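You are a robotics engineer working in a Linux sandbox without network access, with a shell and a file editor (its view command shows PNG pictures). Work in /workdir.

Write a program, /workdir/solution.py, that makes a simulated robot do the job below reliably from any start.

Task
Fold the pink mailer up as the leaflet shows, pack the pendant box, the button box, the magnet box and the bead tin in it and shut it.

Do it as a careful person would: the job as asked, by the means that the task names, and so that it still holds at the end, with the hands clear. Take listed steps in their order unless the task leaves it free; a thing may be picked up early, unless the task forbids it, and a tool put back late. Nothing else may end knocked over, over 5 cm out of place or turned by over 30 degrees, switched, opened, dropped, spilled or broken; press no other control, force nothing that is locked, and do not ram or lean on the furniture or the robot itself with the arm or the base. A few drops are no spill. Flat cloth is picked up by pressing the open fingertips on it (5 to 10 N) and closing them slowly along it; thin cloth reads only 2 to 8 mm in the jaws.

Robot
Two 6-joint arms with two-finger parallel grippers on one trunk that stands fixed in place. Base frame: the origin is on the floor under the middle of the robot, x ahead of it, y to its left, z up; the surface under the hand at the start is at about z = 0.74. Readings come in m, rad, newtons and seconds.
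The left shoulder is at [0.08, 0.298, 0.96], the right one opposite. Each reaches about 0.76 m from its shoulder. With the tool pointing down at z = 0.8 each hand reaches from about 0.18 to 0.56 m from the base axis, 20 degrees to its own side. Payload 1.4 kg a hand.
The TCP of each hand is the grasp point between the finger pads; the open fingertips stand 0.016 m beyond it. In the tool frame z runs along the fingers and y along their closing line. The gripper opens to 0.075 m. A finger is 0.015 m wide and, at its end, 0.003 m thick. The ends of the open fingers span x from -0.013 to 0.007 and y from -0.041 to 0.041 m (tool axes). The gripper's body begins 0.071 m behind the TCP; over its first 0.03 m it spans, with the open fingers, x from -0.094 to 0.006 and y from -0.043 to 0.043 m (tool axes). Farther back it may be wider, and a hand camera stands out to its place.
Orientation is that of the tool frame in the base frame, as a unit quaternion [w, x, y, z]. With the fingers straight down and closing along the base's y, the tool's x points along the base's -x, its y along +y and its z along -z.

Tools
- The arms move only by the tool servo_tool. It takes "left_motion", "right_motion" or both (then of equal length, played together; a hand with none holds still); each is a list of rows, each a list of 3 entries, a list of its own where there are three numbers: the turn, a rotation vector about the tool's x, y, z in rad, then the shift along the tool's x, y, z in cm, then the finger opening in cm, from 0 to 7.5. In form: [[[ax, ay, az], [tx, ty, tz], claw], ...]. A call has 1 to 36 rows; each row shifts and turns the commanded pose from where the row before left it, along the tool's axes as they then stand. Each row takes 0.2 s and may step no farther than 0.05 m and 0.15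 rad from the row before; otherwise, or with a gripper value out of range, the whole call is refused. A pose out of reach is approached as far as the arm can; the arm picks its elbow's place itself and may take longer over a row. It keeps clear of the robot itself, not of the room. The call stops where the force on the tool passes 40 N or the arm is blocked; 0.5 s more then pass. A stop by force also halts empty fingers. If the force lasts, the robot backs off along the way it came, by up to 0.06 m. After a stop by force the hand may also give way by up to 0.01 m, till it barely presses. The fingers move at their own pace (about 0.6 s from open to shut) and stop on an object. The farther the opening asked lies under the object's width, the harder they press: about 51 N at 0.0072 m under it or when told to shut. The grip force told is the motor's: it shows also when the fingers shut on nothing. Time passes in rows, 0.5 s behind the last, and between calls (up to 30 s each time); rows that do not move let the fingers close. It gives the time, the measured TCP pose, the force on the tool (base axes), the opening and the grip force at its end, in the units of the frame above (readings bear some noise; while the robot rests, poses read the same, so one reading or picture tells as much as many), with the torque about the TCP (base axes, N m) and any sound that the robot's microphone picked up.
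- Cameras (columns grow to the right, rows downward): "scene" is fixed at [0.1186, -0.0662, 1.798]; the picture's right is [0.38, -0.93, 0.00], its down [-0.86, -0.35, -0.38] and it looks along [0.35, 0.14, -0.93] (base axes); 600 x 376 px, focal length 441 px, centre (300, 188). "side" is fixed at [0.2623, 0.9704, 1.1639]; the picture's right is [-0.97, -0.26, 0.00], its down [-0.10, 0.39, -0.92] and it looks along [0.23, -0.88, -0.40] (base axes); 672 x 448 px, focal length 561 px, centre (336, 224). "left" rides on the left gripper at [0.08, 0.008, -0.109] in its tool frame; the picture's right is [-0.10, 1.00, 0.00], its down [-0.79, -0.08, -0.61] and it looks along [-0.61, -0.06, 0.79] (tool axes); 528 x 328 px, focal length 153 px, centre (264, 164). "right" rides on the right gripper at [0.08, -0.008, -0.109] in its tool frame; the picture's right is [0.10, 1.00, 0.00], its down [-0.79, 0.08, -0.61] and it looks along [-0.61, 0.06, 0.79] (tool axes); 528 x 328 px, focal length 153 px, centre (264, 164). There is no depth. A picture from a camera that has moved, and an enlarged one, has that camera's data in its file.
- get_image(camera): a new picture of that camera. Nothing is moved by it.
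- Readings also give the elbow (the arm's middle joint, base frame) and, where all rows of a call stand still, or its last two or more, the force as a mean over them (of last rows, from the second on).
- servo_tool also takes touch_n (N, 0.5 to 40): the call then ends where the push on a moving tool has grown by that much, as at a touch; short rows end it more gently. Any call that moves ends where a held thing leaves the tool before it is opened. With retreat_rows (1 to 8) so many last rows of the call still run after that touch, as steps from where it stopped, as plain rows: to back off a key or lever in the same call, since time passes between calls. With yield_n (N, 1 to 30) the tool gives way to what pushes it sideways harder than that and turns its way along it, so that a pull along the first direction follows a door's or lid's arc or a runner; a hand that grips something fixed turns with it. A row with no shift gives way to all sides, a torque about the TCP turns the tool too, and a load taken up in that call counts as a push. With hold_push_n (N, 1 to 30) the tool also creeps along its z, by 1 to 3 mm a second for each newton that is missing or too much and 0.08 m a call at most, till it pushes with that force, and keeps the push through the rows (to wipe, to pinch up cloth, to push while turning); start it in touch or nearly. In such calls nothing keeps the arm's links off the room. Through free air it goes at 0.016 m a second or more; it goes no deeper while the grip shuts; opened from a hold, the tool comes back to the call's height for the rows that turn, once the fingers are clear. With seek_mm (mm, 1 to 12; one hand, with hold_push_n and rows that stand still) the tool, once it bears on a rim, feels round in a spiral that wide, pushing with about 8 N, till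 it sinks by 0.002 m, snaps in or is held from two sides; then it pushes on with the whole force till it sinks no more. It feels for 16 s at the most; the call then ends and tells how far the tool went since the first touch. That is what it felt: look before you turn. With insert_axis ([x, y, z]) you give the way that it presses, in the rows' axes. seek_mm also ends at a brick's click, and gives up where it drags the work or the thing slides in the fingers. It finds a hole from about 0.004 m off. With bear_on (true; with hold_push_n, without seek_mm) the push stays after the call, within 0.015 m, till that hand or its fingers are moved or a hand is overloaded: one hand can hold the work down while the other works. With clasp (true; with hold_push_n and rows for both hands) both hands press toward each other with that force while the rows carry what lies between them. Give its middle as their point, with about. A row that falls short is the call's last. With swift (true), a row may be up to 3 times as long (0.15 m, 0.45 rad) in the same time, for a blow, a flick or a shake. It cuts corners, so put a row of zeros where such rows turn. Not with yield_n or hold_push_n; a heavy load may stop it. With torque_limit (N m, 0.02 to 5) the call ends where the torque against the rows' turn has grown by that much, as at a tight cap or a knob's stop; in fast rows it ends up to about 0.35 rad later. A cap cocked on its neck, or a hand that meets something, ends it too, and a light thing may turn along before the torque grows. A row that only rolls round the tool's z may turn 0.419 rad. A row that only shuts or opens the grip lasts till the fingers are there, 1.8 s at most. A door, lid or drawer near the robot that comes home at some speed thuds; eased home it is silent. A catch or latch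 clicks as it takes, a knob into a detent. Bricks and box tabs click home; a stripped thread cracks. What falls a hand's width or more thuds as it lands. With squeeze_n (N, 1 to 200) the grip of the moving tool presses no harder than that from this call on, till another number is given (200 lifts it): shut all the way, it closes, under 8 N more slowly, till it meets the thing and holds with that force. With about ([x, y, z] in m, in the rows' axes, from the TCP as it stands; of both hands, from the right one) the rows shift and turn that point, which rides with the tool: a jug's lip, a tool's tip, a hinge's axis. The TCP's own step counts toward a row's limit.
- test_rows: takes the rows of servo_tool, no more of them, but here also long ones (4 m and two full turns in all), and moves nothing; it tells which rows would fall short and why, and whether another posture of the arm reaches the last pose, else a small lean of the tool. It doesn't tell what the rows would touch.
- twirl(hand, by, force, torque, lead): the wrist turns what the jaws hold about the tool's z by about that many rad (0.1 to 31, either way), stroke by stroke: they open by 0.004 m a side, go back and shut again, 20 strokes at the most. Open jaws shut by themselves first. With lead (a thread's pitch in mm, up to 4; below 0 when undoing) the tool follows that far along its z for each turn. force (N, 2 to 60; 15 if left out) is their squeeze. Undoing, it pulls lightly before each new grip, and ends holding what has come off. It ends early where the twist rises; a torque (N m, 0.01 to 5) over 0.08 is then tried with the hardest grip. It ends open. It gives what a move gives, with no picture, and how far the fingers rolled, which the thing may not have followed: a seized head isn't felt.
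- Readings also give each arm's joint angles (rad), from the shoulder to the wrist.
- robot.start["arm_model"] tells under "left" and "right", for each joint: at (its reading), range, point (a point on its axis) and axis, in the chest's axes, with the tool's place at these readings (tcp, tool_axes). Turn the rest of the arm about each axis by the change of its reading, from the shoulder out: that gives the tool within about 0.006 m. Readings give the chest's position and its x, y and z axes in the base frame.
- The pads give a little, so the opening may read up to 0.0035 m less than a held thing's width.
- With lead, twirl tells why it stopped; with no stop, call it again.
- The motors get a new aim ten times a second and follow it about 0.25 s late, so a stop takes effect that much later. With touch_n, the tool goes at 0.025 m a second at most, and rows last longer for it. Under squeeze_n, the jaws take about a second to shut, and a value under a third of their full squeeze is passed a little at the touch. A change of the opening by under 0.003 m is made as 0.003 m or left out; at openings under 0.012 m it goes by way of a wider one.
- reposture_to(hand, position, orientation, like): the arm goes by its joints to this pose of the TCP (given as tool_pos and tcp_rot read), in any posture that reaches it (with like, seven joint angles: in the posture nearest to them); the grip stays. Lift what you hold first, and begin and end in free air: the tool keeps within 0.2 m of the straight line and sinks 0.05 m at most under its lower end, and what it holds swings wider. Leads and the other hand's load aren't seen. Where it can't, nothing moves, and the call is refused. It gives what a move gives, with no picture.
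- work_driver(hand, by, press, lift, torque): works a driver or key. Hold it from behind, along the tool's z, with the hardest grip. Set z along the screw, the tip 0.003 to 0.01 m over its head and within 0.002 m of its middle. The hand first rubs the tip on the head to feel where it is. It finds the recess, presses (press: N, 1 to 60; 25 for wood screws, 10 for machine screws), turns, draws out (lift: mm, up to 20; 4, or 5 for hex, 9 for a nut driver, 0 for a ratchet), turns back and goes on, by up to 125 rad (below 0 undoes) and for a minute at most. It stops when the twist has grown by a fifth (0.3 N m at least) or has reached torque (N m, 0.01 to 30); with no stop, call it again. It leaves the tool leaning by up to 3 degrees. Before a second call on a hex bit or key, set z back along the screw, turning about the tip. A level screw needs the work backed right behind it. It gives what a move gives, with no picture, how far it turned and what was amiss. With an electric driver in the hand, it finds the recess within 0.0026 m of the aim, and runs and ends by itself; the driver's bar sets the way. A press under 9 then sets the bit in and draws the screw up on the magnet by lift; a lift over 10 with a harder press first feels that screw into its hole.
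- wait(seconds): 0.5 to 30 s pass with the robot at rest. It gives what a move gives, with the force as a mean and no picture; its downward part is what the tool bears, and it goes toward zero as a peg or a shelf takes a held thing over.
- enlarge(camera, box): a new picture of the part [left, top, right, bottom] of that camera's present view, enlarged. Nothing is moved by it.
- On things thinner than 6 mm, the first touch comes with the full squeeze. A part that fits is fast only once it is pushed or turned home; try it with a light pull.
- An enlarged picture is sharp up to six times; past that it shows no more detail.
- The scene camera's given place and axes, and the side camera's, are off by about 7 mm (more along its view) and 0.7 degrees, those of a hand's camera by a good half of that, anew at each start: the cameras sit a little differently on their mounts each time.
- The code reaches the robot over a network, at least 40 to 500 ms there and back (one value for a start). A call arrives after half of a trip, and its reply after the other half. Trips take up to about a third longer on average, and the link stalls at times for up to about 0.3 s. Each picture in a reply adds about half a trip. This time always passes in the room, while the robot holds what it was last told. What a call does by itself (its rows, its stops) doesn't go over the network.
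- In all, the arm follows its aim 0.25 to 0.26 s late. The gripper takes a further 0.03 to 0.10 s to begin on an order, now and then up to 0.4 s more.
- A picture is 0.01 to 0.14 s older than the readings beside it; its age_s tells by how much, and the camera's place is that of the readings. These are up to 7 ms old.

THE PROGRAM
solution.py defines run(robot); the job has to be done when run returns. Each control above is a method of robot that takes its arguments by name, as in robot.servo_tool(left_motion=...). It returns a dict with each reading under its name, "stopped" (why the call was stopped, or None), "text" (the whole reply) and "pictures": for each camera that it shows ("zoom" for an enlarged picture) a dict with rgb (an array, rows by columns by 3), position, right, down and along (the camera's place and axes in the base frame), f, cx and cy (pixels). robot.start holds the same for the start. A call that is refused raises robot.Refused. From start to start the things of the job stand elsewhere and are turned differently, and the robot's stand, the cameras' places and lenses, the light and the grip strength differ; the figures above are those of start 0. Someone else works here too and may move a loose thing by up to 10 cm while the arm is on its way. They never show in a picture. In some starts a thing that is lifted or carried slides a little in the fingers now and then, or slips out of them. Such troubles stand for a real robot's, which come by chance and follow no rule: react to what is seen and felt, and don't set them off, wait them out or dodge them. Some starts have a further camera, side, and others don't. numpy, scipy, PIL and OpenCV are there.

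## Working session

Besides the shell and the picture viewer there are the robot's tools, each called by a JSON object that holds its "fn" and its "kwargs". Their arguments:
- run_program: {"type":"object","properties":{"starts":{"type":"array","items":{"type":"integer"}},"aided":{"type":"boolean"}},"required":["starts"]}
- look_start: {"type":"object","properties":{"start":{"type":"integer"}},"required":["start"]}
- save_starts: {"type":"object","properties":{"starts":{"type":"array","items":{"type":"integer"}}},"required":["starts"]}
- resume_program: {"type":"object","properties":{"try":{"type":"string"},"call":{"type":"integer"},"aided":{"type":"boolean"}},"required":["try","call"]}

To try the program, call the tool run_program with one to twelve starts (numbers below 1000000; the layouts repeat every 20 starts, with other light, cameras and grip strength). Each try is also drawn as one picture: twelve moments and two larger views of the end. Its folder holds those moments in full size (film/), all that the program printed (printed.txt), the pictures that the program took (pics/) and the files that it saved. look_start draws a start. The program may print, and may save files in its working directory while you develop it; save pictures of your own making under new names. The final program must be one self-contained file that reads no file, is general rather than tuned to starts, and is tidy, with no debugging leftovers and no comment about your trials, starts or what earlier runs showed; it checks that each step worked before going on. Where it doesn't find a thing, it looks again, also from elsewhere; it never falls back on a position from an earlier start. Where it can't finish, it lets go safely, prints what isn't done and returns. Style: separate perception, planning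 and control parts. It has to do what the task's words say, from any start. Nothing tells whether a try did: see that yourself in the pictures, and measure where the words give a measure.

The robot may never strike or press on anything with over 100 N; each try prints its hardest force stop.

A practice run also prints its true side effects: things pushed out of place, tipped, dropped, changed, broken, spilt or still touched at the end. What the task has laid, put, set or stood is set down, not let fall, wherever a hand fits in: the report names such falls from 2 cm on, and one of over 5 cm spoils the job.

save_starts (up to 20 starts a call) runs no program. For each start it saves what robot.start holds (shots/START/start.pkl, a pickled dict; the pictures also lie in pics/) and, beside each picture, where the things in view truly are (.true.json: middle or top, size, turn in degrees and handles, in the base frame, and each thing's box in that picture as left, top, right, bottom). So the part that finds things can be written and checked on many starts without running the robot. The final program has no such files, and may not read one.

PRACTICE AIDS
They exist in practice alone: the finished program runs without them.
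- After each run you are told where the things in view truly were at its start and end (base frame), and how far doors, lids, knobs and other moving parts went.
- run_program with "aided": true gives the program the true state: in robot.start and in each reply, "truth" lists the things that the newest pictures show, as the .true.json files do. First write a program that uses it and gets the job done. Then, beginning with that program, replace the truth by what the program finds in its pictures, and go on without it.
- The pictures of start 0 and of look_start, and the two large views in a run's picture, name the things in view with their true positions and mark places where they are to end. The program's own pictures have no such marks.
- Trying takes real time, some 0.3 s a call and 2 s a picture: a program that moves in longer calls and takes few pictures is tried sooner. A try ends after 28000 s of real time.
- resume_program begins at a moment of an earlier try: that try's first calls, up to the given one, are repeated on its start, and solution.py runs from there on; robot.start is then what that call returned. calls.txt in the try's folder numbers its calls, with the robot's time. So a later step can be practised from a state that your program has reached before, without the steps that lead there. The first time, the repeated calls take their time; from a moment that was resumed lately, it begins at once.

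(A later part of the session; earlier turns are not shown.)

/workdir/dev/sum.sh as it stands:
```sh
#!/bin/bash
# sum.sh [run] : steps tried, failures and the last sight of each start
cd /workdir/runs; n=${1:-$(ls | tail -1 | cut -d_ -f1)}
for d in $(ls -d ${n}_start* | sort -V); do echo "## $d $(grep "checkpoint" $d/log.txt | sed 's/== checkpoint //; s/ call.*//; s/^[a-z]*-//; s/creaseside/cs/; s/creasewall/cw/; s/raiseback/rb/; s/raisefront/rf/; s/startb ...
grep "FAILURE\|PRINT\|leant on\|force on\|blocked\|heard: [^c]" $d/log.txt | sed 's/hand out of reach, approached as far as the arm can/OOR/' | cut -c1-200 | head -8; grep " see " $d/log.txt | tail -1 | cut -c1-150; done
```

{"fn": "run_program", "kwargs": {"starts": [62,63,64,65,66,67,68,69,70,71], "aided": true}}

```text
start 62: the program ran to its end; ended at 838 s after 593 calls; force stops 0; side effects: none; picture: runs/085_start62/film.png
truly, at the start (base frame, m): pink mailer middle [0.497, -0.066, 0.741], turned -36.0 degrees; pendant box middle [0.348, 0.298, 0.748], turned 89.0 degrees; pink mailer inside top [0.499, -0.063, 0.743], turned -36.0 degrees; button box middle [0.456, 0.28, 0.748], turned -98.0 degrees; magnet box middle [0.321, -0.323, 0.748], turned 168.0 degrees; bead tin middle [0.549, -0.307, 0.748], turned -94.0 degrees; pink mailer left inner wall middle [0.331, 0.054, 0.741], turned to 0.0 degrees (shut 90.0, open 0.0); pink mailer left wall top middle [0.364, 0.03, 0.741], turned to 0.0 degrees (shut 90.0, open 0.0); pink mailer left outer wall middle [0.398, 0.006, 0.741], turned to -0.0 degrees (shut 90.0, open 0.0); pink mailer left front ear middle [0.362, -0.077, 0.741], turned to -0.0 degrees (shut 90.0, open 0.0); pink mailer left back ear middle [0.466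, 0.066, 0.741], turned to 0.0 degrees (shut 90.0, open 0.0); pink mailer front wall middle [0.444, -0.139, 0.741], turned to -0.0 degrees (shut 90.0, open 0.0); pink mailer left lid wing middle [0.52, 0.136, 0.741], turned to 0.0 degrees (shut 90.0, open 0.0); pink mailer back wall middle [0.55, 0.007, 0.741], turned to -0.0 degrees (shut 90.0, open 0.0); pink mailer right front ear middle [0.528, -0.198, 0.741], turned to -0.0 degrees (shut 90.0, open 0.0); pink mailer lid middle [0.602, 0.079, 0.741], turned to -0.0 degrees (shut 90.0, open 0.0)
truly, at the end (base frame, m): pink mailer middle [0.413, -0.003, 0.741], turned -92.0 degrees; pendant box middle [0.407, -0.002, 0.751], turned 88.0 degrees; pink mailer inside top [0.417, -0.003, 0.743], turned -92.0 degrees; button box middle [0.404, 0.001, 0.766], turned 179.0 degrees; magnet box middle [0.412, -0.004, 0.782], turned 178.0 degrees; bead tin middle [0.413, -0.005, 0.797], turned -96.0 degrees; pink mailer left wall top middle [0.415, 0.078, 0.818], turned to 90.6 degrees (shut 90.0, open 0.0); pink mailer right wall top middle [0.41, -0.083, 0.819], turned to 89.8 degrees (shut 90.0, open 0.0); pink mailer left front ear middle [0.386, 0.078, 0.779], turned to 89.6 degrees (shut 90.0, open 0.0); pink mailer left outer wall middle [0.416, 0.081, 0.78], turned to 89.7 degrees (shut 90.0, open 0.0); pink mailer left inner wall middle [0.415, 0.074, 0.781], turned to 88.9 degrees (shut 90.0, open 0.0); pink mailer right front ear middle [0.381, -0.082, 0.779], turned to 89.5 degrees (shut 90.0, open 0.0); pink mailer right outer wall middle [0.41, -0.086, 0.78], turned to 89.7 degrees (shut 90.0, open 0.0); pink mailer left lid wing middle [0.418, 0.067, 0.788], turned to 94.2 degrees (shut 90.0, open 0.0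); pink mailer right inner wall middle [0.41, -0.079, 0.781], turned to 89.6 degrees (shut 90.0, open 0.0); pink mailer left back ear middle [0.443, 0.077, 0.778], turned to 89.5 degrees (shut 90.0, open 0.0)
truly, parts that move: pink mailer left inner wall turns from 90 (shut) to 0 (open) degrees: 0 at the start, -0.1 to 137.2 on the way, 88.9 at the end; pink mailer left wall top turns from 90 (shut) to 0 (open) degrees: 0 at the start, -0.6 to 95.1 on the way, 90.6 at the end; pink mailer left outer wall turns from 90 (shut) to 0 (open) degrees: -0 at the start, -0.1 to 90.4 on the way, 89.7 at the end; pink mailer left front ear turns from 90 (shut) to 0 (open) degrees: -0 at the start, -32.9 to 156.5 on the way, 89.6 at the end; pink mailer left back ear turns from 90 (shut) to 0 (open) degrees: 0 at the start, -48.3 to 157.9 on the way, 89.5 at the end; pink mailer front wall turns from 90 (shut) to 0 (open) degrees: -0 at the start, -0.1 to 149.9 on the way, 89.3 at the end; pink mailer left lid wing turns from 90 (shut) to 0 (open) degrees: 0 at the start, -0.1 to 163.2 on the way, 94.2 at the end; pink mailer back wall turns from 90 (shut) to 0 (open) degrees: -0 at the start, -0.9 to 153.6 on the way, 89.3 at the end

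start 63: the program ran to its end; ended at 886 s after 560 calls; force stops 0; side effects: none; picture: runs/085_start63/film.png
truly, at the start (base frame, m): pink mailer middle [0.353, -0.019, 0.741], turned -69.0 degrees; pendant box middle [0.447, 0.404, 0.748], turned -177.0 degrees; pink mailer inside top [0.356, -0.017, 0.743], turned -69.0 degrees; button box middle [0.418, 0.262, 0.748], turned -9.0 degrees; magnet box middle [0.533, -0.173, 0.748], turned -53.0 degrees; bead tin middle [0.32, -0.257, 0.748], turned -112.0 degrees; pink mailer left inner wall middle [0.28, 0.173, 0.741], turned to 0.0 degrees (shut 90.0, open 0.0); pink mailer left wall top middle [0.295, 0.135, 0.741], turned to 0.0 degrees (shut 90.0, open 0.0); pink mailer left outer wall middle [0.31, 0.096, 0.741], turned to -0.0 degrees (shut 90.0, open 0.0); pink mailer left back ear middle [0.399, 0.109, 0.741], turned to 0.0 degrees (shut 90.0, open 0.0); pink mailer left lid wing middle [0.483, 0.138, 0.741], turned to 0.0 degrees (shut 90.0, open 0.0); pink mailer front wall middle [0.269, -0.05, 0.741], turned to -0.0 degrees (shut 90.0, open 0.0); pink mailer left front ear middle [0.234, 0.047, 0.741], turned to -0.0 degrees (shut 90.0, open 0.0); pink mailer right front ear middle [0.306, -0.146, 0.741], turned to -0.0 degrees (shut 90.0, open 0.0); pink mailer back wall middle [0.437, 0.013, 0.741], turned to -0.0 degrees (shut 90.0, open 0.0); pink mailer right outer wall middle [0.395, -0.133, 0.741], turned to -0.0 degrees (shut 90.0, open 0.0)
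truly, at the end (base frame, m): pink mailer middle [0.403, 0.0, 0.741], turned -92.0 degrees; pendant box middle [0.403, 0.001, 0.751], turned 178.0 degrees; pink mailer inside top [0.407, 0.0, 0.743], turned -92.0 degrees; button box middle [0.401, 0.001, 0.766], turned -2.0 degrees; magnet box middle [0.402, -0.004, 0.782], turned -92.0 degrees; bead tin middle [0.4, -0.003, 0.797], turned -113.0 degrees; pink mailer left wall top middle [0.406, 0.08, 0.818], turned to 90.5 degrees (shut 90.0, open 0.0); pink mailer right wall top middle [0.4, -0.08, 0.818], turned to 92.8 degrees (shut 90.0, open 0.0); pink mailer left front ear middle [0.377, 0.081, 0.779], turned to 89.7 degrees (shut 90.0, open 0.0); pink mailer left outer wall middle [0.406, 0.083, 0.78], turned to 89.7 degrees (shut 90.0, open 0.0); pink mailer left inner wall middle [0.405, 0.076, 0.781], turned to 88.9 degrees (shut 90.0, open 0.0); pink mailer right front ear middle [0.371, -0.079, 0.779], turned to 89.5 degrees (shut 90.0, open 0.0); pink mailer right outer wall middle [0.4, -0.084, 0.78], turned to 89.7 degrees (shut 90.0, open 0.0); pink mailer left lid wing middle [0.408, 0.069, 0.788], turned to 95.5 degrees (shut 90.0, open 0.0); pink mailer right inner wall middle [0.401, -0.076, 0.781], turned to 86.6 degrees (shut 90.0, open 0.0); pink mailer left back ear middle [0.434, 0.079, 0.778], turned to 90.0 degrees (shut 90.0, open 0.0)
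truly, parts that move: pink mailer left inner wall turns from 90 (shut) to 0 (open) degrees: 0 at the start, 0 to 136.1 on the way, 88.9 at the end; pink mailer left wall top turns from 90 (shut) to 0 (open) degrees: 0 at the start, -0.8 to 94.9 on the way, 90.5 at the end; pink mailer left outer wall turns from 90 (shut) to 0 (open) degrees: -0 at the start, -1.2 to 90.4 on the way, 89.7 at the end; pink mailer left back ear turns from 90 (shut) to 0 (open) degrees: 0 at the start, -59 to 158.8 on the way, 90 at the end; pink mailer left lid wing turns from 90 (shut) to 0 (open) degrees: 0 at the start, -0.1 to 165.4 on the way, 95.5 at the end; pink mailer front wall turns from 90 (shut) to 0 (open) degrees: -0 at the start, -0 to 152.6 on the way, 89.3 at the end; pink mailer left front ear turns from 90 (shut) to 0 (open) degrees: -0 at the start, -43.6 to 158.3 on the way, 89.7 at the end; pink mailer right front ear turns from 90 (shut) to 0 (open) degrees: -0 at the start, -43.4 to 161 on the way, 89.5 at the end

start 64: the program ran to its end; ended at 896 s after 592 calls; force stops 0; side effects: none; picture: runs/085_start64/film.png
truly, at the start (base frame, m): pink mailer middle [0.469, 0.158, 0.741], turned 146.0 degrees; pendant box middle [0.276, 0.398, 0.748], turned -75.0 degrees; pink mailer inside top [0.467, 0.155, 0.743], turned 146.0 degrees; button box middle [0.514, 0.508, 0.748], turned 72.0 degrees; magnet box middle [0.318, -0.232, 0.748], turned 157.0 degrees; bead tin middle [0.479, -0.243, 0.748], turned -100.0 degrees; pink mailer tuck flap middle [0.322, -0.06, 0.741], turned to -0.0 degrees (shut 90.0, open 0.0); pink mailer right lid wing middle [0.287, 0.067, 0.741], turned to 0.0 degrees (shut 90.0, open 0.0); pink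 mailer lid middle [0.369, 0.01, 0.741], turned to -0.0 degrees (shut 90.0, open 0.0); pink mailer right back ear middle [0.334, 0.142, 0.741], turned to 0.0 degrees (shut 90.0, open 0.0); pink mailer back wall middle [0.419, 0.083, 0.741], turned to -0.0 degrees (shut 90.0, open 0.0); pink mailer right inner wall middle [0.299, 0.272, 0.741], turned to 0.0 degrees (shut 90.0, open 0.0); pink mailer left lid wing middle [0.453, -0.045, 0.741], turned to 0.0 degrees (shut 90.0, open 0.0); pink mailer right wall top middle [0.333, 0.25, 0.741], turned to 0.0 degrees (shut 90.0, open 0.0); pink mailer right outer wall middle [0.368, 0.226, 0.741], turned to -0.0 degrees (shut 90.0, open 0.0); pink mailer right front ear middle [0.433, 0.289, 0.741], turned to -0.0 degrees (shut 90.0, open 0.0)
truly, at the end (base frame, m): pink mailer middle [0.428, 0.003, 0.741], turned -91.0 degrees; pendant box middle [0.427, 0.005, 0.751], turned 180.0 degrees; pink mailer inside top [0.432, 0.003, 0.743], turned -91.0 degrees; button box middle [0.427, 0.004, 0.766], turned -1.0 degrees; magnet box middle [0.428, 0.0, 0.782], turned 180.0 degrees; bead tin middle [0.428, 0.0, 0.797], turned -110.0 degrees; pink mailer left wall top middle [0.429, 0.083, 0.818], turned to 91.2 degrees (shut 90.0, open 0.0); pink mailer right wall top middle [0.427, -0.077, 0.818], turned to 91.6 degrees (shut 90.0, open 0.0); pink mailer left front ear middle [0.4, 0.083, 0.779], turned to 89.8 degrees (shut 90.0, open 0.0); pink mailer left outer wall middle [0.429, 0.086, 0.78], turned to 89.7 degrees (shut 90.0, open 0.0); pink mailer right front ear middle [0.398, -0.077, 0.779], turned to 89.5 degrees (shut 90.0, open 0.0); pink mailer right outer wall middle [0.427, -0.081, 0.78], turned to 89.7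 degrees (shut 90.0, open 0.0); pink mailer left inner wall middle [0.429, 0.079, 0.781], turned to 88.3 degrees (shut 90.0, open 0.0); pink mailer left lid wing middle [0.431, 0.072, 0.788], turned to 95.3 degrees (shut 90.0, open 0.0); pink mailer right inner wall middle [0.427, -0.073, 0.781], turned to 87.9 degrees (shut 90.0, open 0.0); pink mailer right lid wing middle [0.43, -0.067, 0.788], turned to 93.4 degrees (shut 90.0, open 0.0)
truly, parts that move: pink mailer tuck flap turns from 90 (shut) to 0 (open) degrees: -0 at the start, -0.3 to 114.2 on the way, 88.2 at the end; pink mailer right lid wing turns from 90 (shut) to 0 (open) degrees: 0 at the start, -1.3 to 161.4 on the way, 93.4 at the end; pink mailer lid turns from 90 (shut) to 0 (open) degrees: -0 at the start, -11.2 to 91.5 on the way, 91.5 at the end; pink mailer right back ear turns from 90 (shut) to 0 (open) degrees: 0 at the start, -48.4 to 160.1 on the way, 89.5 at the end; pink mailer back wall turns from 90 (shut) to 0 (open) degrees: -0 at the start, -0.6 to 153.6 on the way, 89.4 at the end; pink mailer right inner wall turns from 90 (shut) to 0 (open) degrees: 0 at the start, -0.1 to 137.9 on the way, 87.9 at the end; pink mailer left lid wing turns from 90 (shut) to 0 (open) degrees: 0 at the start, -0.4 to 165.1 on the way, 95.3 at the end; pink mailer right wall top turns from 90 (shut) to 0 (open) degrees: 0 at the start, -0.6 to 93.6 on the way, 91.6 at the end

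start 65: the program ran to its end; ended at 822 s after 572 calls; force stops 0; side effects: none; picture: runs/085_start65/film.png
truly, at the start (base frame, m): pink mailer middle [0.423, -0.032, 0.741], turned -96.0 degrees; pendant box middle [0.632, 0.16, 0.748], turned -98.0 degrees; pink mailer inside top [0.427, -0.032, 0.743], turned -96.0 degrees; button box middle [0.475, 0.319, 0.748], turned -107.0 degrees; magnet box middle [0.453, -0.412, 0.748], turned -133.0 degrees; bead tin middle [0.314, -0.251, 0.748], turned 121.0 degrees; pink mailer right front ear middle [0.323, -0.124, 0.741], turned to -0.0 degrees (shut 90.0, open 0.0); pink mailer right outer wall middle [0.409, -0.153, 0.741], turned to -0.0 degrees (shut 90.0, open 0.0); pink mailer right wall top middle [0.404, -0.194, 0.741], turned to 0.0 degrees (shut 90.0, open 0.0); pink mailer front wall middle [0.334, -0.021, 0.741], turned to -0.0 degrees (shut 90.0, open 0.0); pink mailer right inner wall middle [0.399, -0.235, 0.741], turned to 0.0 degrees (shut 90.0, open 0.0); pink mailer right back ear middle [0.499, -0.144, 0.741], turned to 0.0 degrees (shut 90.0, open 0.0); pink mailer left front ear middle [0.346, 0.081, 0.741], turned to -0.0 degrees (shut 90.0, open 0.0); pink mailer back wall middle [0.512, -0.042, 0.741], turned to -0.0 degrees (shut 90.0, open 0.0); pink mailer left outer wall middle [0.436, 0.09, 0.741], turned to -0.0 degrees (shut 90.0, open 0.0); pink mailer right lid wing middle [0.587, -0.151, 0.741], turned to 0.0 degrees (shut 90.0, open 0.0)
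truly, at the end (base frame, m): pink mailer middle [0.407, 0.002, 0.741], turned -93.0 degrees; pendant box middle [0.404, 0.003, 0.751], turned -93.0 degrees; pink mailer inside top [0.411, 0.002, 0.743], turned -93.0 degrees; button box middle [0.404, 0.005, 0.766], turned -93.0 degrees; magnet box middle [0.403, 0.001, 0.782], turned -92.0 degrees; bead tin middle [0.404, 0.001, 0.797], turned 107.0 degrees; pink mailer left wall top middle [0.41, 0.082, 0.818], turned to 90.8 degrees (shut 90.0, open 0.0); pink mailer right wall top middle [0.403, -0.078, 0.818], turned to 93.3 degrees (shut 90.0, open 0.0); pink mailer left front ear middle [0.381, 0.084, 0.779], turned to 89.5 degrees (shut 90.0, open 0.0); pink mailer left outer wall middle [0.41, 0.086, 0.78], turned to 89.7 degrees (shut 90.0, open 0.0); pink mailer right outer wall middle [0.403, -0.081, 0.78], turned to 89.7 degrees (shut 90.0, open 0.0); pink mailer right front ear middle [0.374, -0.076, 0.779], turned to 89.5 degrees (shut 90.0, open 0.0); pink mailer left inner wall middle [0.41, 0.078, 0.781], turned to 88.6 degrees (shut 90.0, open 0.0); pink mailer left lid wing middle [0.413, 0.072, 0.788], turned to 93.5 degrees (shut 90.0, open 0.0); pink mailer right inner wall middle [0.403, -0.074, 0.781], turned to 86.2 degrees (shut 90.0, open 0.0); pink mailer right lid wing middle [0.406, -0.068, 0.788], turned to 93.2 degrees (shut 90.0, open 0.0)
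truly, parts that move: pink mailer right front ear turns from 90 (shut) to 0 (open) degrees: -0 at the start, -45.2 to 164.4 on the way, 89.5 at the end; pink mailer right outer wall turns from 90 (shut) to 0 (open) degrees: -0 at the start, -0.4 to 90.4 on the way, 89.7 at the end; pink mailer right wall top turns from 90 (shut) to 0 (open) degrees: 0 at the start, -0.5 to 94.6 on the way, 93.3 at the end; pink mailer front wall turns from 90 (shut) to 0 (open) degrees: -0 at the start, -0 to 153.1 on the way, 89.3 at the end; pink mailer right inner wall turns from 90 (shut) to 0 (open) degrees: 0 at the start, -0.1 to 136 on the way, 86.2 at the end; pink mailer right back ear turns from 90 (shut) to 0 (open) degrees: 0 at the start, -56.3 to 155 on the way, 89.5 at the end; pink mailer left front ear turns from 90 (shut) to 0 (open) degrees: -0 at the start, -45.3 to 157.4 on the way, 89.5 at the end; pink mailer back wall turns from 90 (shut) to 0 (open) degrees: -0 at the start, -0.5 to 155.9 on the way, 89.4 at the end

start 66: the program ran to its end; ended at 932 s after 586 calls; force stops 0; side effects: none; picture: runs/085_start66/film.png
truly, at the start (base frame, m): pink mailer middle [0.338, -0.009, 0.741], turned -87.0 degrees; pendant box middle [0.331, 0.31, 0.748], turned -82.0 degrees; pink mailer inside top [0.342, -0.008, 0.743], turned -87.0 degrees; button box middle [0.439, 0.269, 0.748], turned 50.0 degrees; magnet box middle [0.295, -0.32, 0.748], turned 90.0 degrees; bead tin middle [0.217, -0.218, 0.748], turned -86.0 degrees; pink mailer left wall top middle [0.33, 0.155, 0.741], turned to 0.0 degrees (shut 90.0, open 0.0); pink mailer right outer wall middle [0.343, -0.13, 0.741], turned to -0.0 degrees (shut 90.0, open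 0.0); pink mailer left inner wall middle [0.329, 0.196, 0.741], turned to 0.0 degrees (shut 90.0, open 0.0); pink mailer right wall top middle [0.345, -0.172, 0.741], turned to 0.0 degrees (shut 90.0, open 0.0); pink mailer right front ear middle [0.254, -0.115, 0.741], turned to -0.0 degrees (shut 90.0, open 0.0); pink mailer left outer wall middle [0.332, 0.113, 0.741], turned to -0.0 degrees (shut 90.0, open 0.0); pink mailer right inner wall middle [0.347, -0.213, 0.741], turned to 0.0 degrees (shut 90.0, open 0.0); pink mailer left back ear middle [0.422, 0.098, 0.741], turned to 0.0 degrees (shut 90.0, open 0.0); pink mailer right back ear middle [0.431, -0.107, 0.741], turned to 0.0 degrees (shut 90.0, open 0.0); pink mailer left front ear middle [0.245, 0.09, 0.741], turned to -0.0 degrees (shut 90.0, open 0.0)
truly, at the end (base frame, m): pink mailer middle [0.413, 0.007, 0.741], turned -92.0 degrees; pendant box middle [0.411, 0.012, 0.751], turned -92.0 degrees; pink mailer inside top [0.417, 0.007, 0.743], turned -92.0 degrees; button box middle [0.408, 0.011, 0.766], turned -3.0 degrees; magnet box middle [0.411, 0.001, 0.782], turned 88.0 degrees; bead tin middle [0.412, 0.004, 0.797], turned -116.0 degrees; pink mailer left wall top middle [0.415, 0.087, 0.818], turned to 90.6 degrees (shut 90.0, open 0.0); pink mailer right wall top middle [0.411, -0.073, 0.818], turned to 92.9 degrees (shut 90.0, open 0.0); pink mailer left front ear middle [0.386, 0.088, 0.779], turned to 89.8 degrees (shut 90.0, open 0.0); pink mailer left outer wall middle [0.415, 0.09, 0.78], turned to 89.7 degrees (shut 90.0, open 0.0); pink mailer left inner wall middle [0.415, 0.083, 0.781], turned to 88.9 degrees (shut 90.0, open 0.0); pink mailer left lid wing middle [0.418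, 0.077, 0.788], turned to 93.6 degrees (shut 90.0, open 0.0); pink mailer right front ear middle [0.382, -0.073, 0.779], turned to 89.5 degrees (shut 90.0, open 0.0); pink mailer right outer wall middle [0.411, -0.077, 0.78], turned to 89.7 degrees (shut 90.0, open 0.0); pink mailer left back ear middle [0.443, 0.086, 0.778], turned to 89.8 degrees (shut 90.0, open 0.0); pink mailer right inner wall middle [0.411, -0.07, 0.781], turned to 86.5 degrees (shut 90.0, open 0.0)
truly, parts that move: pink mailer left wall top turns from 90 (shut) to 0 (open) degrees: 0 at the start, -0.2 to 94.9 on the way, 90.6 at the end; pink mailer right outer wall turns from 90 (shut) to 0 (open) degrees: -0 at the start, -0.7 to 90.4 on the way, 89.7 at the end; pink mailer left inner wall turns from 90 (shut) to 0 (open) degrees: 0 at the start, 0 to 136 on the way, 88.9 at the end; pink mailer right wall top turns from 90 (shut) to 0 (open) degrees: 0 at the start, 0 to 94 on the way, 92.9 at the end; pink mailer right front ear turns from 90 (shut) to 0 (open) degrees: -0 at the start, -52.8 to 159.9 on the way, 89.5 at the end; pink mailer left outer wall turns from 90 (shut) to 0 (open) degrees: -0 at the start, -0.1 to 90.4 on the way, 89.7 at the end; pink mailer right inner wall turns from 90 (shut) to 0 (open) degrees: 0 at the start, 0 to 138.1 on the way, 86.5 at the end; pink mailer left back ear turns from 90 (shut) to 0 (open) degrees: 0 at the start, -53.1 to 156.7 on the way, 89.8 at the end

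start 67: the program ran to its end; ended at 1139 s after 579 calls; force stops 0; side effects: none; picture: runs/085_start67/film.png
truly, at the start (base frame, m): pink mailer middle [0.403, 0.099, 0.741], turned -94.0 degrees; pendant box middle [0.417, 0.489, 0.748], turned 4.0 degrees; pink mailer inside top [0.407, 0.099, 0.743], turned -94.0 degrees; button box middle [0.31, 0.318, 0.748], turned 43.0 degrees; magnet box middle [0.502, -0.24, 0.748], turned -103.0 degrees; bead tin middle [0.289, -0.089, 0.748], turned -152.0 degrees; pink mailer right front ear middle [0.308, 0.002, 0.741], turned to -0.0 degrees (shut 90.0, open 0.0); pink mailer left front ear middle [0.321, 0.207, 0.741], turned to -0.0 degrees (shut 90.0, open 0.0); pink mailer right outer wall middle [0.395, -0.023, 0.741], turned to -0.0 degrees (shut 90.0, open 0.0); pink mailer right wall top middle [0.392, -0.065, 0.741], turned to 0.0 degrees (shut 90.0, open 0.0); pink mailer front wall middle [0.313, 0.105, 0.741], turned to -0.0 degrees (shut 90.0, open 0.0); pink mailer right inner wall middle [0.389, -0.105, 0.741], turned to 0.0 degrees (shut 90.0, open 0.0); pink mailer left outer wall middle [0.411, 0.221, 0.741], turned to -0.0 degrees (shut 90.0, open 0.0); pink mailer left wall top middle [0.414, 0.262, 0.741], turned to 0.0 degrees (shut 90.0, open 0.0); pink mailer left inner wall middle [0.416, 0.303, 0.741], turned to 0.0 degrees (shut 90.0, open 0.0); pink mailer right back ear middle [0.484, -0.01, 0.741], turned to 0.0 degrees (shut 90.0, open 0.0)
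truly, at the end (base frame, m): pink mailer middle [0.395, 0.013, 0.741], turned -92.0 degrees; pendant box middle [0.397, 0.013, 0.751], turned -2.0 degrees; pink mailer inside top [0.399, 0.012, 0.743], turned -92.0 degrees; button box middle [0.394, 0.018, 0.766], turned -2.0 degrees; magnet box middle [0.388, 0.015, 0.782], turned -92.0 degrees; bead tin middle [0.386, 0.013, 0.797], turned -166.0 degrees; pink mailer left wall top middle [0.398, 0.093, 0.818], turned to 90.9 degrees (shut 90.0, open 0.0); pink mailer right wall top middle [0.393, -0.068, 0.818], turned to 92.6 degrees (shut 90.0, open 0.0); pink mailer left front ear middle [0.369, 0.093, 0.779], turned to 89.5 degrees (shut 90.0, open 0.0); pink mailer left outer wall middle [0.398, 0.096, 0.78], turned to 89.7 degrees (shut 90.0, open 0.0); pink mailer left inner wall middle [0.398, 0.089, 0.781], turned to 88.5 degrees (shut 90.0, open 0.0); pink mailer right front ear middle [0.364, -0.067, 0.779], turned to 89.5 degrees (shut 90.0, open 0.0); pink mailer right outer wall middle [0.393, -0.071, 0.78], turned to 89.7 degrees (shut 90.0, open 0.0); pink mailer left lid wing middle [0.4, 0.082, 0.788], turned to 95.2 degrees (shut 90.0, open 0.0); pink mailer right inner wall middle [0.393, -0.064, 0.781], turned to 86.9 degrees (shut 90.0, open 0.0); pink mailer left back ear middle [0.426, 0.092, 0.778], turned to 89.5 degrees (shut 90.0, open 0.0)
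truly, parts that move: pink mailer right front ear turns from 90 (shut) to 0 (open) degrees: -0 at the start, -47.4 to 161.2 on the way, 89.5 at the end; pink mailer left front ear turns from 90 (shut) to 0 (open) degrees: -0 at the start, -47.5 to 155.5 on the way, 89.5 at the end; pink mailer right outer wall turns from 90 (shut) to 0 (open) degrees: -0 at the start, -0.7 to 90.4 on the way, 89.7 at the end; pink mailer right wall top turns from 90 (shut) to 0 (open) degrees: 0 at the start, -0.5 to 94.9 on the way, 92.6 at the end; pink mailer front wall turns from 90 (shut) to 0 (open) degrees: -0 at the start, -0 to 153.6 on the way, 89.3 at the end; pink mailer right inner wall turns from 90 (shut) to 0 (open) degrees: 0 at the start, -0.1 to 136.1 on the way, 86.9 at the end; pink mailer left outer wall turns from 90 (shut) to 0 (open) degrees: -0 at the start, -1.5 to 90.4 on the way, 89.7 at the end; pink mailer left wall top turns from 90 (shut) to 0 (open) degrees: 0 at the start, -0.5 to 95 on the way, 90.9 at the end

start 68: the program ran to its end; ended at 893 s after 584 calls; force stops 0; side effects: none; picture: runs/085_start68/film.png
truly, at the start (base frame, m): pink mailer middle [0.408, 0.005, 0.741], turned -100.0 degrees; pendant box middle [0.561, 0.236, 0.748], turned 86.0 degrees; pink mailer inside top [0.412, 0.005, 0.743], turned -100.0 degrees; button box middle [0.403, 0.33, 0.748], turned 65.0 degrees; magnet box middle [0.493, -0.251, 0.748], turned 35.0 degrees; bead tin middle [0.327, -0.318, 0.748], turned 131.0 degrees; pink mailer left front ear middle [0.338, 0.122, 0.741], turned to -0.0 degrees (shut 90.0, open 0.0); pink mailer right front ear middle [0.303, -0.081, 0.741], turned to -0.0 degrees (shut 90.0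, open 0.0); pink mailer right outer wall middle [0.387, -0.115, 0.741], turned to -0.0 degrees (shut 90.0, open 0.0); pink mailer right wall top middle [0.38, -0.156, 0.741], turned to 0.0 degrees (shut 90.0, open 0.0); pink mailer front wall middle [0.319, 0.021, 0.741], turned to -0.0 degrees (shut 90.0, open 0.0); pink mailer right inner wall middle [0.373, -0.196, 0.741], turned to 0.0 degrees (shut 90.0, open 0.0); pink mailer left outer wall middle [0.429, 0.125, 0.741], turned to -0.0 degrees (shut 90.0, open 0.0); pink mailer left wall top middle [0.436, 0.167, 0.741], turned to 0.0 degrees (shut 90.0, open 0.0); pink mailer right back ear middle [0.477, -0.111, 0.741], turned to 0.0 degrees (shut 90.0, open 0.0); pink mailer left inner wall middle [0.443, 0.207, 0.741], turned to 0.0 degrees (shut 90.0, open 0.0)
truly, at the end (base frame, m): pink mailer middle [0.41, 0.009, 0.741], turned -91.0 degrees; pendant box middle [0.407, 0.012, 0.751], turned 89.0 degrees; pink mailer inside top [0.414, 0.009, 0.743], turned -91.0 degrees; button box middle [0.408, 0.015, 0.766], turned -1.0 degrees; magnet box middle [0.404, 0.009, 0.782], turned 0.0 degrees; bead tin middle [0.405, 0.008, 0.797], turned 134.0 degrees; pink mailer left wall top middle [0.412, 0.09, 0.818], turned to 90.8 degrees (shut 90.0, open 0.0); pink mailer right wall top middle [0.408, -0.071, 0.818], turned to 92.8 degrees (shut 90.0, open 0.0); pink mailer left front ear middle [0.383, 0.09, 0.779], turned to 89.7 degrees (shut 90.0, open 0.0); pink mailer left outer wall middle [0.412, 0.093, 0.78], turned to 89.7 degrees (shut 90.0, open 0.0); pink mailer left inner wall middle [0.412, 0.086, 0.781], turned to 88.6 degrees (shut 90.0, open 0.0); pink mailer left lid wing middle [0.415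, 0.079, 0.788], turned to 94.3 degrees (shut 90.0, open 0.0); pink mailer right front ear middle [0.379, -0.07, 0.779], turned to 89.5 degrees (shut 90.0, open 0.0); pink mailer right outer wall middle [0.408, -0.074, 0.78], turned to 89.7 degrees (shut 90.0, open 0.0); pink mailer left back ear middle [0.44, 0.089, 0.778], turned to 89.5 degrees (shut 90.0, open 0.0); pink mailer right inner wall middle [0.409, -0.067, 0.781], turned to 86.7 degrees (shut 90.0, open 0.0)
truly, parts that move: pink mailer left front ear turns from 90 (shut) to 0 (open) degrees: -0 at the start, -34.9 to 155.8 on the way, 89.7 at the end; pink mailer right front ear turns from 90 (shut) to 0 (open) degrees: -0 at the start, -35 to 163.3 on the way, 89.5 at the end; pink mailer right outer wall turns from 90 (shut) to 0 (open) degrees: -0 at the start, -0.7 to 90.4 on the way, 89.7 at the end; pink mailer right wall top turns from 90 (shut) to 0 (open) degrees: 0 at the start, -0.7 to 94.9 on the way, 92.8 at the end; pink mailer front wall turns from 90 (shut) to 0 (open) degrees: -0 at the start, -0 to 150.4 on the way, 89.3 at the end; pink mailer right inner wall turns from 90 (shut) to 0 (open) degrees: 0 at the start, 0 to 137.7 on the way, 86.7 at the end; pink mailer left outer wall turns from 90 (shut) to 0 (open) degrees: -0 at the start, -0.1 to 90.4 on the way, 89.7 at the end; pink mailer left wall top turns from 90 (shut) to 0 (open) degrees: 0 at the start, -0.6 to 94.5 on the way, 90.8 at the end

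start 69: the program ran to its end; ended at 954 s after 606 calls; force stops 0; side effects: none; picture: runs/085_start69/film.png
truly, at the start (base frame, m): pink mailer middle [0.355, 0.094, 0.741], turned -88.0 degrees; pendant box middle [0.263, 0.366, 0.748], turned -143.0 degrees; pink mailer inside top [0.359, 0.095, 0.743], turned -88.0 degrees; button box middle [0.464, 0.319, 0.748], turned -152.0 degrees; magnet box middle [0.356, -0.23, 0.748], turned -170.0 degrees; bead tin middle [0.523, -0.25, 0.748], turned -69.0 degrees; pink mailer right front ear middle [0.27, -0.011, 0.741], turned to -0.0 degrees (shut 90.0, open 0.0); pink mailer left outer wall middle [0.351, 0.216, 0.741], turned to -0.0 degrees (shut 90.0, open 0.0); pink mailer left wall top middle [0.349, 0.258, 0.741], turned to 0.0 degrees (shut 90.0, open 0.0); pink mailer left front ear middle [0.263, 0.194, 0.741], turned to -0.0 degrees (shut 90.0, open 0.0); pink mailer left inner wall middle [0.348, 0.299, 0.741], turned to 0.0 degrees (shut 90.0, open 0.0); pink mailer right outer wall middle [0.359, -0.027, 0.741], turned to -0.0 degrees (shut 90.0, open 0.0); pink mailer right wall top middle [0.36, -0.069, 0.741], turned to 0.0 degrees (shut 90.0, open 0.0); pink mailer right inner wall middle [0.362, -0.11, 0.741], turned to 0.0 degrees (shut 90.0, open 0.0); pink mailer left back ear middle [0.44, 0.2, 0.741], turned to 0.0 degrees (shut 90.0, open 0.0); pink mailer front wall middle [0.265, 0.092, 0.741], turned to -0.0 degrees (shut 90.0, open 0.0)
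truly, at the end (base frame, m): pink mailer middle [0.411, 0.01, 0.741], turned -91.0 degrees; pendant box middle [0.406, 0.015, 0.751], turned 179.0 degrees; pink mailer inside top [0.415, 0.01, 0.743], turned -91.0 degrees; button box middle [0.407, 0.014, 0.766], turned 180.0 degrees; magnet box middle [0.408, 0.007, 0.782], turned -180.0 degrees; bead tin middle [0.404, 0.007, 0.797], turned -77.0 degrees; pink mailer left wall top middle [0.412, 0.09, 0.818], turned to 91.2 degrees (shut 90.0, open 0.0); pink mailer right wall top middle [0.41, -0.07, 0.818], turned to 93.5 degrees (shut 90.0, open 0.0); pink mailer left front ear middle [0.383, 0.09, 0.779], turned to 89.5 degrees (shut 90.0, open 0.0); pink mailer left outer wall middle [0.412, 0.093, 0.78], turned to 89.7 degrees (shut 90.0, open 0.0); pink mailer right front ear middle [0.381, -0.07, 0.779], turned to 89.5 degrees (shut 90.0, open 0.0); pink mailer right outer wall middle [0.41, -0.074, 0.78], turned to 89.7 degrees (shut 90.0, open 0.0); pink mailer left inner wall middle [0.412, 0.086, 0.781], turned to 88.3 degrees (shut 90.0, open 0.0); pink mailer left lid wing middle [0.414, 0.081, 0.788], turned to 91.7 degrees (shut 90.0, open 0.0); pink mailer right inner wall middle [0.41, -0.067, 0.78], turned to 85.9 degrees (shut 90.0, open 0.0); pink mailer right lid wing middle [0.413, -0.06, 0.788], turned to 94.0 degrees (shut 90.0, open 0.0)
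truly, parts that move: pink mailer right front ear turns from 90 (shut) to 0 (open) degrees: -0 at the start, -36.7 to 159.5 on the way, 89.5 at the end; pink mailer left outer wall turns from 90 (shut) to 0 (open) degrees: -0 at the start, -0.1 to 90.3 on the way, 89.7 at the end; pink mailer left wall top turns from 90 (shut) to 0 (open) degrees: 0 at the start, -0.9 to 94.4 on the way, 91.2 at the end; pink mailer left front ear turns from 90 (shut) to 0 (open) degrees: -0 at the start, -36.6 to 155.1 on the way, 89.5 at the end; pink mailer left inner wall turns from 90 (shut) to 0 (open) degrees: 0 at the start, 0 to 137.1 on the way, 88.3 at the end; pink mailer right outer wall turns from 90 (shut) to 0 (open) degrees: -0 at the start, -0.6 to 90.4 on the way, 89.7 at the end; pink mailer right wall top turns from 90 (shut) to 0 (open) degrees: 0 at the start, 0 to 94.9 on the way, 93.5 at the end; pink mailer right inner wall turns from 90 (shut) to 0 (open) degrees: 0 at the start, 0 to 136.3 on the way, 85.9 at the end

start 70: the program ran to its end; ended at 843 s after 582 calls; force stops 0; side effects: none; picture: runs/085_start70/film.png
truly, at the start (base frame, m): pink mailer middle [0.457, -0.012, 0.741], turned -69.0 degrees; pendant box middle [0.395, 0.279, 0.748], turned -52.0 degrees; pink mailer inside top [0.461, -0.011, 0.743], turned -69.0 degrees; button box middle [0.541, 0.277, 0.748], turned -139.0 degrees; magnet box middle [0.673, -0.22, 0.748], turned -70.0 degrees; bead tin middle [0.489, -0.35, 0.748], turned -11.0 degrees; pink mailer right front ear middle [0.411, -0.14, 0.741], turned to -0.0 degrees (shut 90.0, open 0.0); pink mailer front wall middle [0.373, -0.044, 0.741], turned to -0.0 degrees (shut 90.0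, open 0.0); pink mailer left front ear middle [0.338, 0.053, 0.741], turned to -0.0 degrees (shut 90.0, open 0.0); pink mailer left inner wall middle [0.385, 0.179, 0.741], turned to 0.0 degrees (shut 90.0, open 0.0); pink mailer left wall top middle [0.399, 0.141, 0.741], turned to 0.0 degrees (shut 90.0, open 0.0); pink mailer left outer wall middle [0.414, 0.102, 0.741], turned to -0.0 degrees (shut 90.0, open 0.0); pink mailer right outer wall middle [0.5, -0.127, 0.741], turned to -0.0 degrees (shut 90.0, open 0.0); pink mailer right wall top middle [0.515, -0.166, 0.741], turned to 0.0 degrees (shut 90.0, open 0.0); pink mailer left back ear middle [0.504, 0.115, 0.741], turned to 0.0 degrees (shut 90.0, open 0.0); pink mailer right inner wall middle [0.53, -0.204, 0.741], turned to 0.0 degrees (shut 90.0, open 0.0)
truly, at the end (base frame, m): pink mailer middle [0.396, 0.008, 0.741], turned -93.0 degrees; pendant box middle [0.391, 0.011, 0.751], turned -3.0 degrees; pink mailer inside top [0.4, 0.008, 0.743], turned -93.0 degrees; button box middle [0.39, 0.01, 0.766], turned 179.0 degrees; magnet box middle [0.393, 0.006, 0.782], turned -92.0 degrees; bead tin middle [0.389, 0.005, 0.797], turned 24.0 degrees; pink mailer left wall top middle [0.399, 0.088, 0.818], turned to 90.7 degrees (shut 90.0, open 0.0); pink mailer left front ear middle [0.37, 0.089, 0.779], turned to 89.5 degrees (shut 90.0, open 0.0); pink mailer right wall top middle [0.392, -0.072, 0.818], turned to 92.8 degrees (shut 90.0, open 0.0); pink mailer left outer wall middle [0.399, 0.091, 0.78], turned to 89.7 degrees (shut 90.0, open 0.0); pink mailer left inner wall middle [0.399, 0.084, 0.781], turned to 88.8 degrees (shut 90.0, open 0.0); pink mailer left lid wing middle [0.401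, 0.078, 0.788], turned to 94.0 degrees (shut 90.0, open 0.0); pink mailer left back ear middle [0.427, 0.087, 0.778], turned to 89.5 degrees (shut 90.0, open 0.0); pink mailer right front ear middle [0.363, -0.071, 0.779], turned to 89.5 degrees (shut 90.0, open 0.0); pink mailer right outer wall middle [0.392, -0.076, 0.78], turned to 89.7 degrees (shut 90.0, open 0.0); pink mailer right inner wall middle [0.392, -0.069, 0.781], turned to 86.7 degrees (shut 90.0, open 0.0)
truly, parts that move: pink mailer right front ear turns from 90 (shut) to 0 (open) degrees: -0 at the start, -37.5 to 163.7 on the way, 89.5 at the end; pink mailer front wall turns from 90 (shut) to 0 (open) degrees: -0 at the start, -0.1 to 151.1 on the way, 89.3 at the end; pink mailer left front ear turns from 90 (shut) to 0 (open) degrees: -0 at the start, -37.4 to 156.1 on the way, 89.5 at the end; pink mailer left inner wall turns from 90 (shut) to 0 (open) degrees: 0 at the start, 0 to 136.8 on the way, 88.8 at the end; pink mailer left wall top turns from 90 (shut) to 0 (open) degrees: 0 at the start, -0.4 to 94.5 on the way, 90.7 at the end; pink mailer left outer wall turns from 90 (shut) to 0 (open) degrees: -0 at the start, -0.1 to 90.3 on the way, 89.7 at the end; pink mailer right outer wall turns from 90 (shut) to 0 (open) degrees: -0 at the start, -0.5 to 90.4 on the way, 89.7 at the end; pink mailer right wall top turns from 90 (shut) to 0 (open) degrees: 0 at the start, -0.8 to 94.2 on the way, 92.8 at the end

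start 71: the program ran to its end; ended at 84 s after 73 calls; force stops 0; side effects: none; picture: runs/085_start71/film.png
truly, at the start (base frame, m): pink mailer middle [0.252, 0.054, 0.741], turned -68.0 degrees; pendant box middle [0.299, 0.359, 0.748], turned -22.0 degrees; pink mailer inside top [0.255, 0.056, 0.743], turned -68.0 degrees; button box middle [0.454, 0.33, 0.748], turned 1.0 degrees; magnet box middle [0.379, -0.221, 0.748], turned 41.0 degrees; bead tin middle [0.541, -0.109, 0.748], turned -10.0 degrees; pink mailer left lid wing middle [0.379, 0.213, 0.741], turned to 0.0 degrees (shut 90.0, open 0.0); pink mailer left back ear middle [0.296, 0.183, 0.741], turned to 0.0 degrees (shut 90.0, open 0.0); pink mailer lid middle [0.417, 0.12, 0.741], turned to -0.0 degrees (shut 90.0, open 0.0); pink mailer back wall middle [0.335, 0.088, 0.741], turned to -0.0 degrees (shut 90.0, open 0.0); pink mailer left outer wall middle [0.206, 0.168, 0.741], turned to -0.0 degrees (shut 90.0, open 0.0); pink mailer right outer wall middle [0.297, -0.059, 0.741], turned to -0.0 degrees (shut 90.0, open 0.0); pink mailer left wall top middle [0.191, 0.207, 0.741], turned to 0.0 degrees (shut 90.0, open 0.0); pink mailer right front ear middle [0.207, -0.074, 0.741], turned to -0.0 degrees (shut 90.0, open 0.0); pink mailer right wall top middle [0.312, -0.098, 0.741], turned to 0.0 degrees (shut 90.0, open 0.0); pink mailer tuck flap middle [0.496, 0.152, 0.741], turned to -0.0 degrees (shut 90.0, open 0.0)
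truly, at the end (base frame, m): pink mailer middle [0.252, 0.054, 0.741], turned -68.0 degrees; pendant box middle [0.406, 0.422, 0.748], turned -15.0 degrees; pink mailer inside top [0.255, 0.056, 0.743], turned -68.0 degrees; button box middle [0.499, 0.382, 0.748], turned 9.0 degrees; magnet box middle [0.659, -0.365, 0.748], turned 2.0 degrees; bead tin middle [0.541, -0.109, 0.748], turned -10.0 degrees; pink mailer left lid wing middle [0.379, 0.213, 0.741], turned to 0.0 degrees (shut 90.0, open 0.0); pink mailer tuck flap middle [0.496, 0.152, 0.741], turned to -0.0 degrees (shut 90.0, open 0.0); pink mailer lid middle [0.417, 0.12, 0.741], turned to -0.0 degrees (shut 90.0, open 0.0); pink mailer left back ear middle [0.296, 0.183, 0.741], turned to 0.0 degrees (shut 90.0, open 0.0); honey glaze jar middle [0.76, 0.58, 0.783], turned -110.0 degrees; pink mailer back wall middle [0.335, 0.088, 0.741], turned to -0.0 degrees (shut 90.0, open 0.0); pink mailer left inner wall middle [0.176, 0.244, 0.741], turned to 0.0 degrees (shut 90.0, open 0.0); pink mailer left wall top middle [0.191, 0.207, 0.741], turned to 0.0 degrees (shut 90.0, open 0.0); pink mailer right lid wing middle [0.453, 0.027, 0.741], turned to 0.0 degrees (shut 90.0, open 0.0); leaflet middle [0.708, 0.066, 0.873], turned -90.0 degrees
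truly, parts that move: pink mailer left lid wing turns from 90 (shut) to 0 (open) degrees: 0 at the start, 0 to 0 on the way, 0 at the end; pink mailer left back ear turns from 90 (shut) to 0 (open) degrees: 0 at the start, 0 to 0 on the way, 0 at the end; pink mailer lid turns from 90 (shut) to 0 (open) degrees: -0 at the start, -0 to -0 on the way, -0 at the end; pink mailer back wall turns from 90 (shut) to 0 (open) degrees: -0 at the start, -0 to -0 on the way, -0 at the end; pink mailer left outer wall turns from 90 (shut) to 0 (open) degrees: -0 at the start, -0 to -0 on the way, -0 at the end; pink mailer right outer wall turns from 90 (shut) to 0 (open) degrees: -0 at the start, -0 to -0 on the way, -0 at the end; pink mailer left wall top turns from 90 (shut) to 0 (open) degrees: 0 at the start, 0 to 0 on the way, 0 at the end; pink mailer right front ear turns from 90 (shut) to 0 (open) degrees: -0 at the start, -0 to -0 on the way, -0 at the end
```

```bash
cd /workdir && dev/sum.sh 085; cat runs/085_start71/printed.txt; cut -c1-200 runs/085_start71/log.txt | tail -50
```

```text
## 085_start62 place liftedge133 turnedge151 cw166 rb188 tb206 cw216 liftedge236 turnedge251 rf267 sbe285 fe304 fe316 co329 rbw339 lk345 sbe368 fe388 fe400 co413 lk423 pack fw539 fw549 ft561 sl573 end 
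   see 592 (415,2,-91.9) sc 0.94 miss [0.6 0.3] -0.4 LID=92/92 RW=85/94
## 085_start63 place liftedge102 turnedge120 cw136 rb158 tb176 cw186 liftedge206 turnedge220 rf236 sbe254 fe273 fe285 co299 rbw309 lk315 sbe338 fe357 fe368 co383 lk393 pack fw506 fw516 ft528 sl540 end 
   see 559 (414,2,-92.5) sc 0.88 miss [-0.2 -0.7] -0.5 LID=92/92
## 085_start64 place liftedge135 turnedge153 cw168 rb190 tb208 cw218 liftedge238 turnedge252 rf268 sbe286 fe304 fe316 co331 rbw341 lk347 sbe369 fe388 fe399 co413 lk423 pack fw538 fw548 ft560 sl572 end 
   see 591 (420,2,-91.1) sc 0.95 miss [-1.2 -0.3] -0.6 LID=92/92
## 085_start65 place liftedge114 turnedge132 cw148 rb169 tb187 cw197 liftedge217 turnedge231 rf246 sbe264 fe282 fe294 co308 rbw318 lk324 sbe347 fe366 fe377 co392 lk402 pack fw519 fw529 ft541 sl552 end 
   see 571 (416,3,-92.6) sc 0.89 miss [0.8 0. ] -0.4 LID=90/92
## 085_start66 place liftedge118 turnedge144 cw159 rb181 tb199 cw209 liftedge229 turnedge243 rf259 sbe277 fe295 fe307 co320 rbw330 lk336 sbe359 fe378 fe390 co404 lk418 pack fw532 fw542 ft554 sl566 end 
   see 585 (417,5,-91.9) sc 0.93 miss [ 0.2 -0.1] -0.6 LID=92/92
## 085_start67 place liftedge113 turnedge131 cw146 rb168 tb186 cw196 liftedge216 turnedge230 rf245 sbe263 fe282 fe295 co308 rbw318 lk324 sbe347 fe366 fe377 co392 lk402 pack fw525 fw535 ft547 sl559 end 
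   see 578 (410,5,-92.0) sc 0.84 miss [ 0.4 -0.8] -0.9 LID=87/92
## 085_start68 place liftedge118 turnedge136 cw152 rb174 tb192 cw202 liftedge222 turnedge236 rf251 sbe269 fe287 fe299 co313 rbw323 lk329 sbe352 fe371 fe383 co397 lk407 pack fw530 fw540 ft552 sl564 end 
   see 583 (412,6,-91.3) sc 0.93 miss [ 0.9 -2.1] 0.4 LID=90/92
## 085_start69 place liftedge117 turnedge135 cw151 rb173 tb191 cw201 liftedge221 turnedge235 rf251 sbe269 fe288 fe300 co313 rbw323 lk329 sbe352 fe371 fe382 co397 lk407 pack fw552 fw562 ft574 sl586 end 
   see 605 (410,5,-90.4) sc 0.89 miss [0.2 0.3] -0.1 LID=92/92 RI=90/86
## 085_start70 place liftedge120 turnedge138 cw154 rb176 tb194 cw204 liftedge223 turnedge237 rf253 sbe271 fe289 fe301 co316 rbw330 lk336 sbe358 fe377 fe388 co402 lk412 pack fw528 fw538 ft550 sl562 end 
   see 581 (413,8,-92.3) sc 0.90 miss [0.1 2.2] -0.8 LID=91/92
## 085_start71 
FAILURE Failure('a move was stopped: OOR: row 1 (row 1: the arm is stretched; short by 0.011 m and 0.0 rad)') [('park', 1565), ('shift', 1256), ('go', 1253), ('move', 1222)]
   see 21 (264,50,-68.2) sc 0.67 
== checkpoint cal call 0 t0
   see 5 (264,51,-68.2) sc 0.63 
   see 9 (265,50,-68.1) sc 0.63 
   see 13 (263,49,-68.0) sc 0.59 
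   see 17 (263,50,-68.1) sc 0.62 
   see 21 (264,50,-68.2) sc 0.67 
== checkpoint clear call 21 t20
   item 24 scene mag (391,-223,42) 0.14 0.29 1.00 0.49 miss [-0.7 -2.5] -1
   item 25 scene pen (310,353,-20) 1.00 0.79 0.32 0.43 miss [1.9 1.7] -2
   item 26 scene bea (554,-112,0) 0.40 0.39 0.45 1.00 miss [-1.5 -2.5]
   item 27 scene but (465,325,2) 0.62 1.00 0.43 0.40 miss [1.5 0.3] -1
table 168.0 628.0
   item 32 left pen (308,354,-22) 0.97 miss [3.4 0.7] -1
34 t34 down |l -266,154,5 lag 0,0,-2 F -1,0,1 w75 | 
35 t37 closed on 46 |l -265,154,5 lag 0,0,-1 F 0,-1,0 w45 | 
37 t39 brought |l -284,278,14 lag -1,0,-1 F -1,0,0 w45 | 
38 t41 brought |l -284,278,6 lag -2,0,0 F -1,0,2 w45 | 
   item 43 left but (467,327,-4) 0.13 miss [44.1 47.6] 14
   item 47 scene but (508,376,10) 0.78 1.00 0.43 0.39 miss [ 2.9 -1. ] -0
   item 50 left but (511,376,8) 0.99 miss [-0.1 -1. ] 1
53 t58 down |l -212,350,4 lag 0,0,-3 F 0,-3,6 w75 | 
54 t61 closed on 44 |l -213,351,3 lag 2,-1,-2 F -1,-4,6 w43 | 
56 t63 brought |l -210,351,11 lag 2,0,0 F 1,-1,1 w43 | 
57 t64 brought |l -210,352,4 lag 1,-1,0 F 1,0,2 w43 | 
   item 62 right mag (389,-224,42) 0.98 miss [ 0.8 -1.5] -1
64 t74 down |r 302,13,4 lag -1,1,0 F 0,0,1 w75 | 
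65 t76 closed on 50 |r 302,14,3 lag -1,1,0 F 0,0,-1 w50 | 
   [69] right hand out of reach, approached as far as the arm can: row 12 (row 12: the arm is stretched; short by 0.014 m and 0.035 rad)
69 t80 brought |r 536,214,26 lag 0,0,0 F 1,0,-2 w50 | 
70 t82 brought |r 538,219,6 lag -2,-6,-6 F -1,-1,0 w50 | 
   [72] right hand out of reach, approached as far as the arm can: row 1 (row 1: the arm is stretched; short by 0.011 m and 0.0 rad)
FAILURE Failure('a move was stopped: hand out of reach, approached as far as the arm can: row 1 (row 1: the arm is stretched; short by 0.011 m and 0.0 rad)') [('park', 1565), ('shift', 1256), ('go', 1
```

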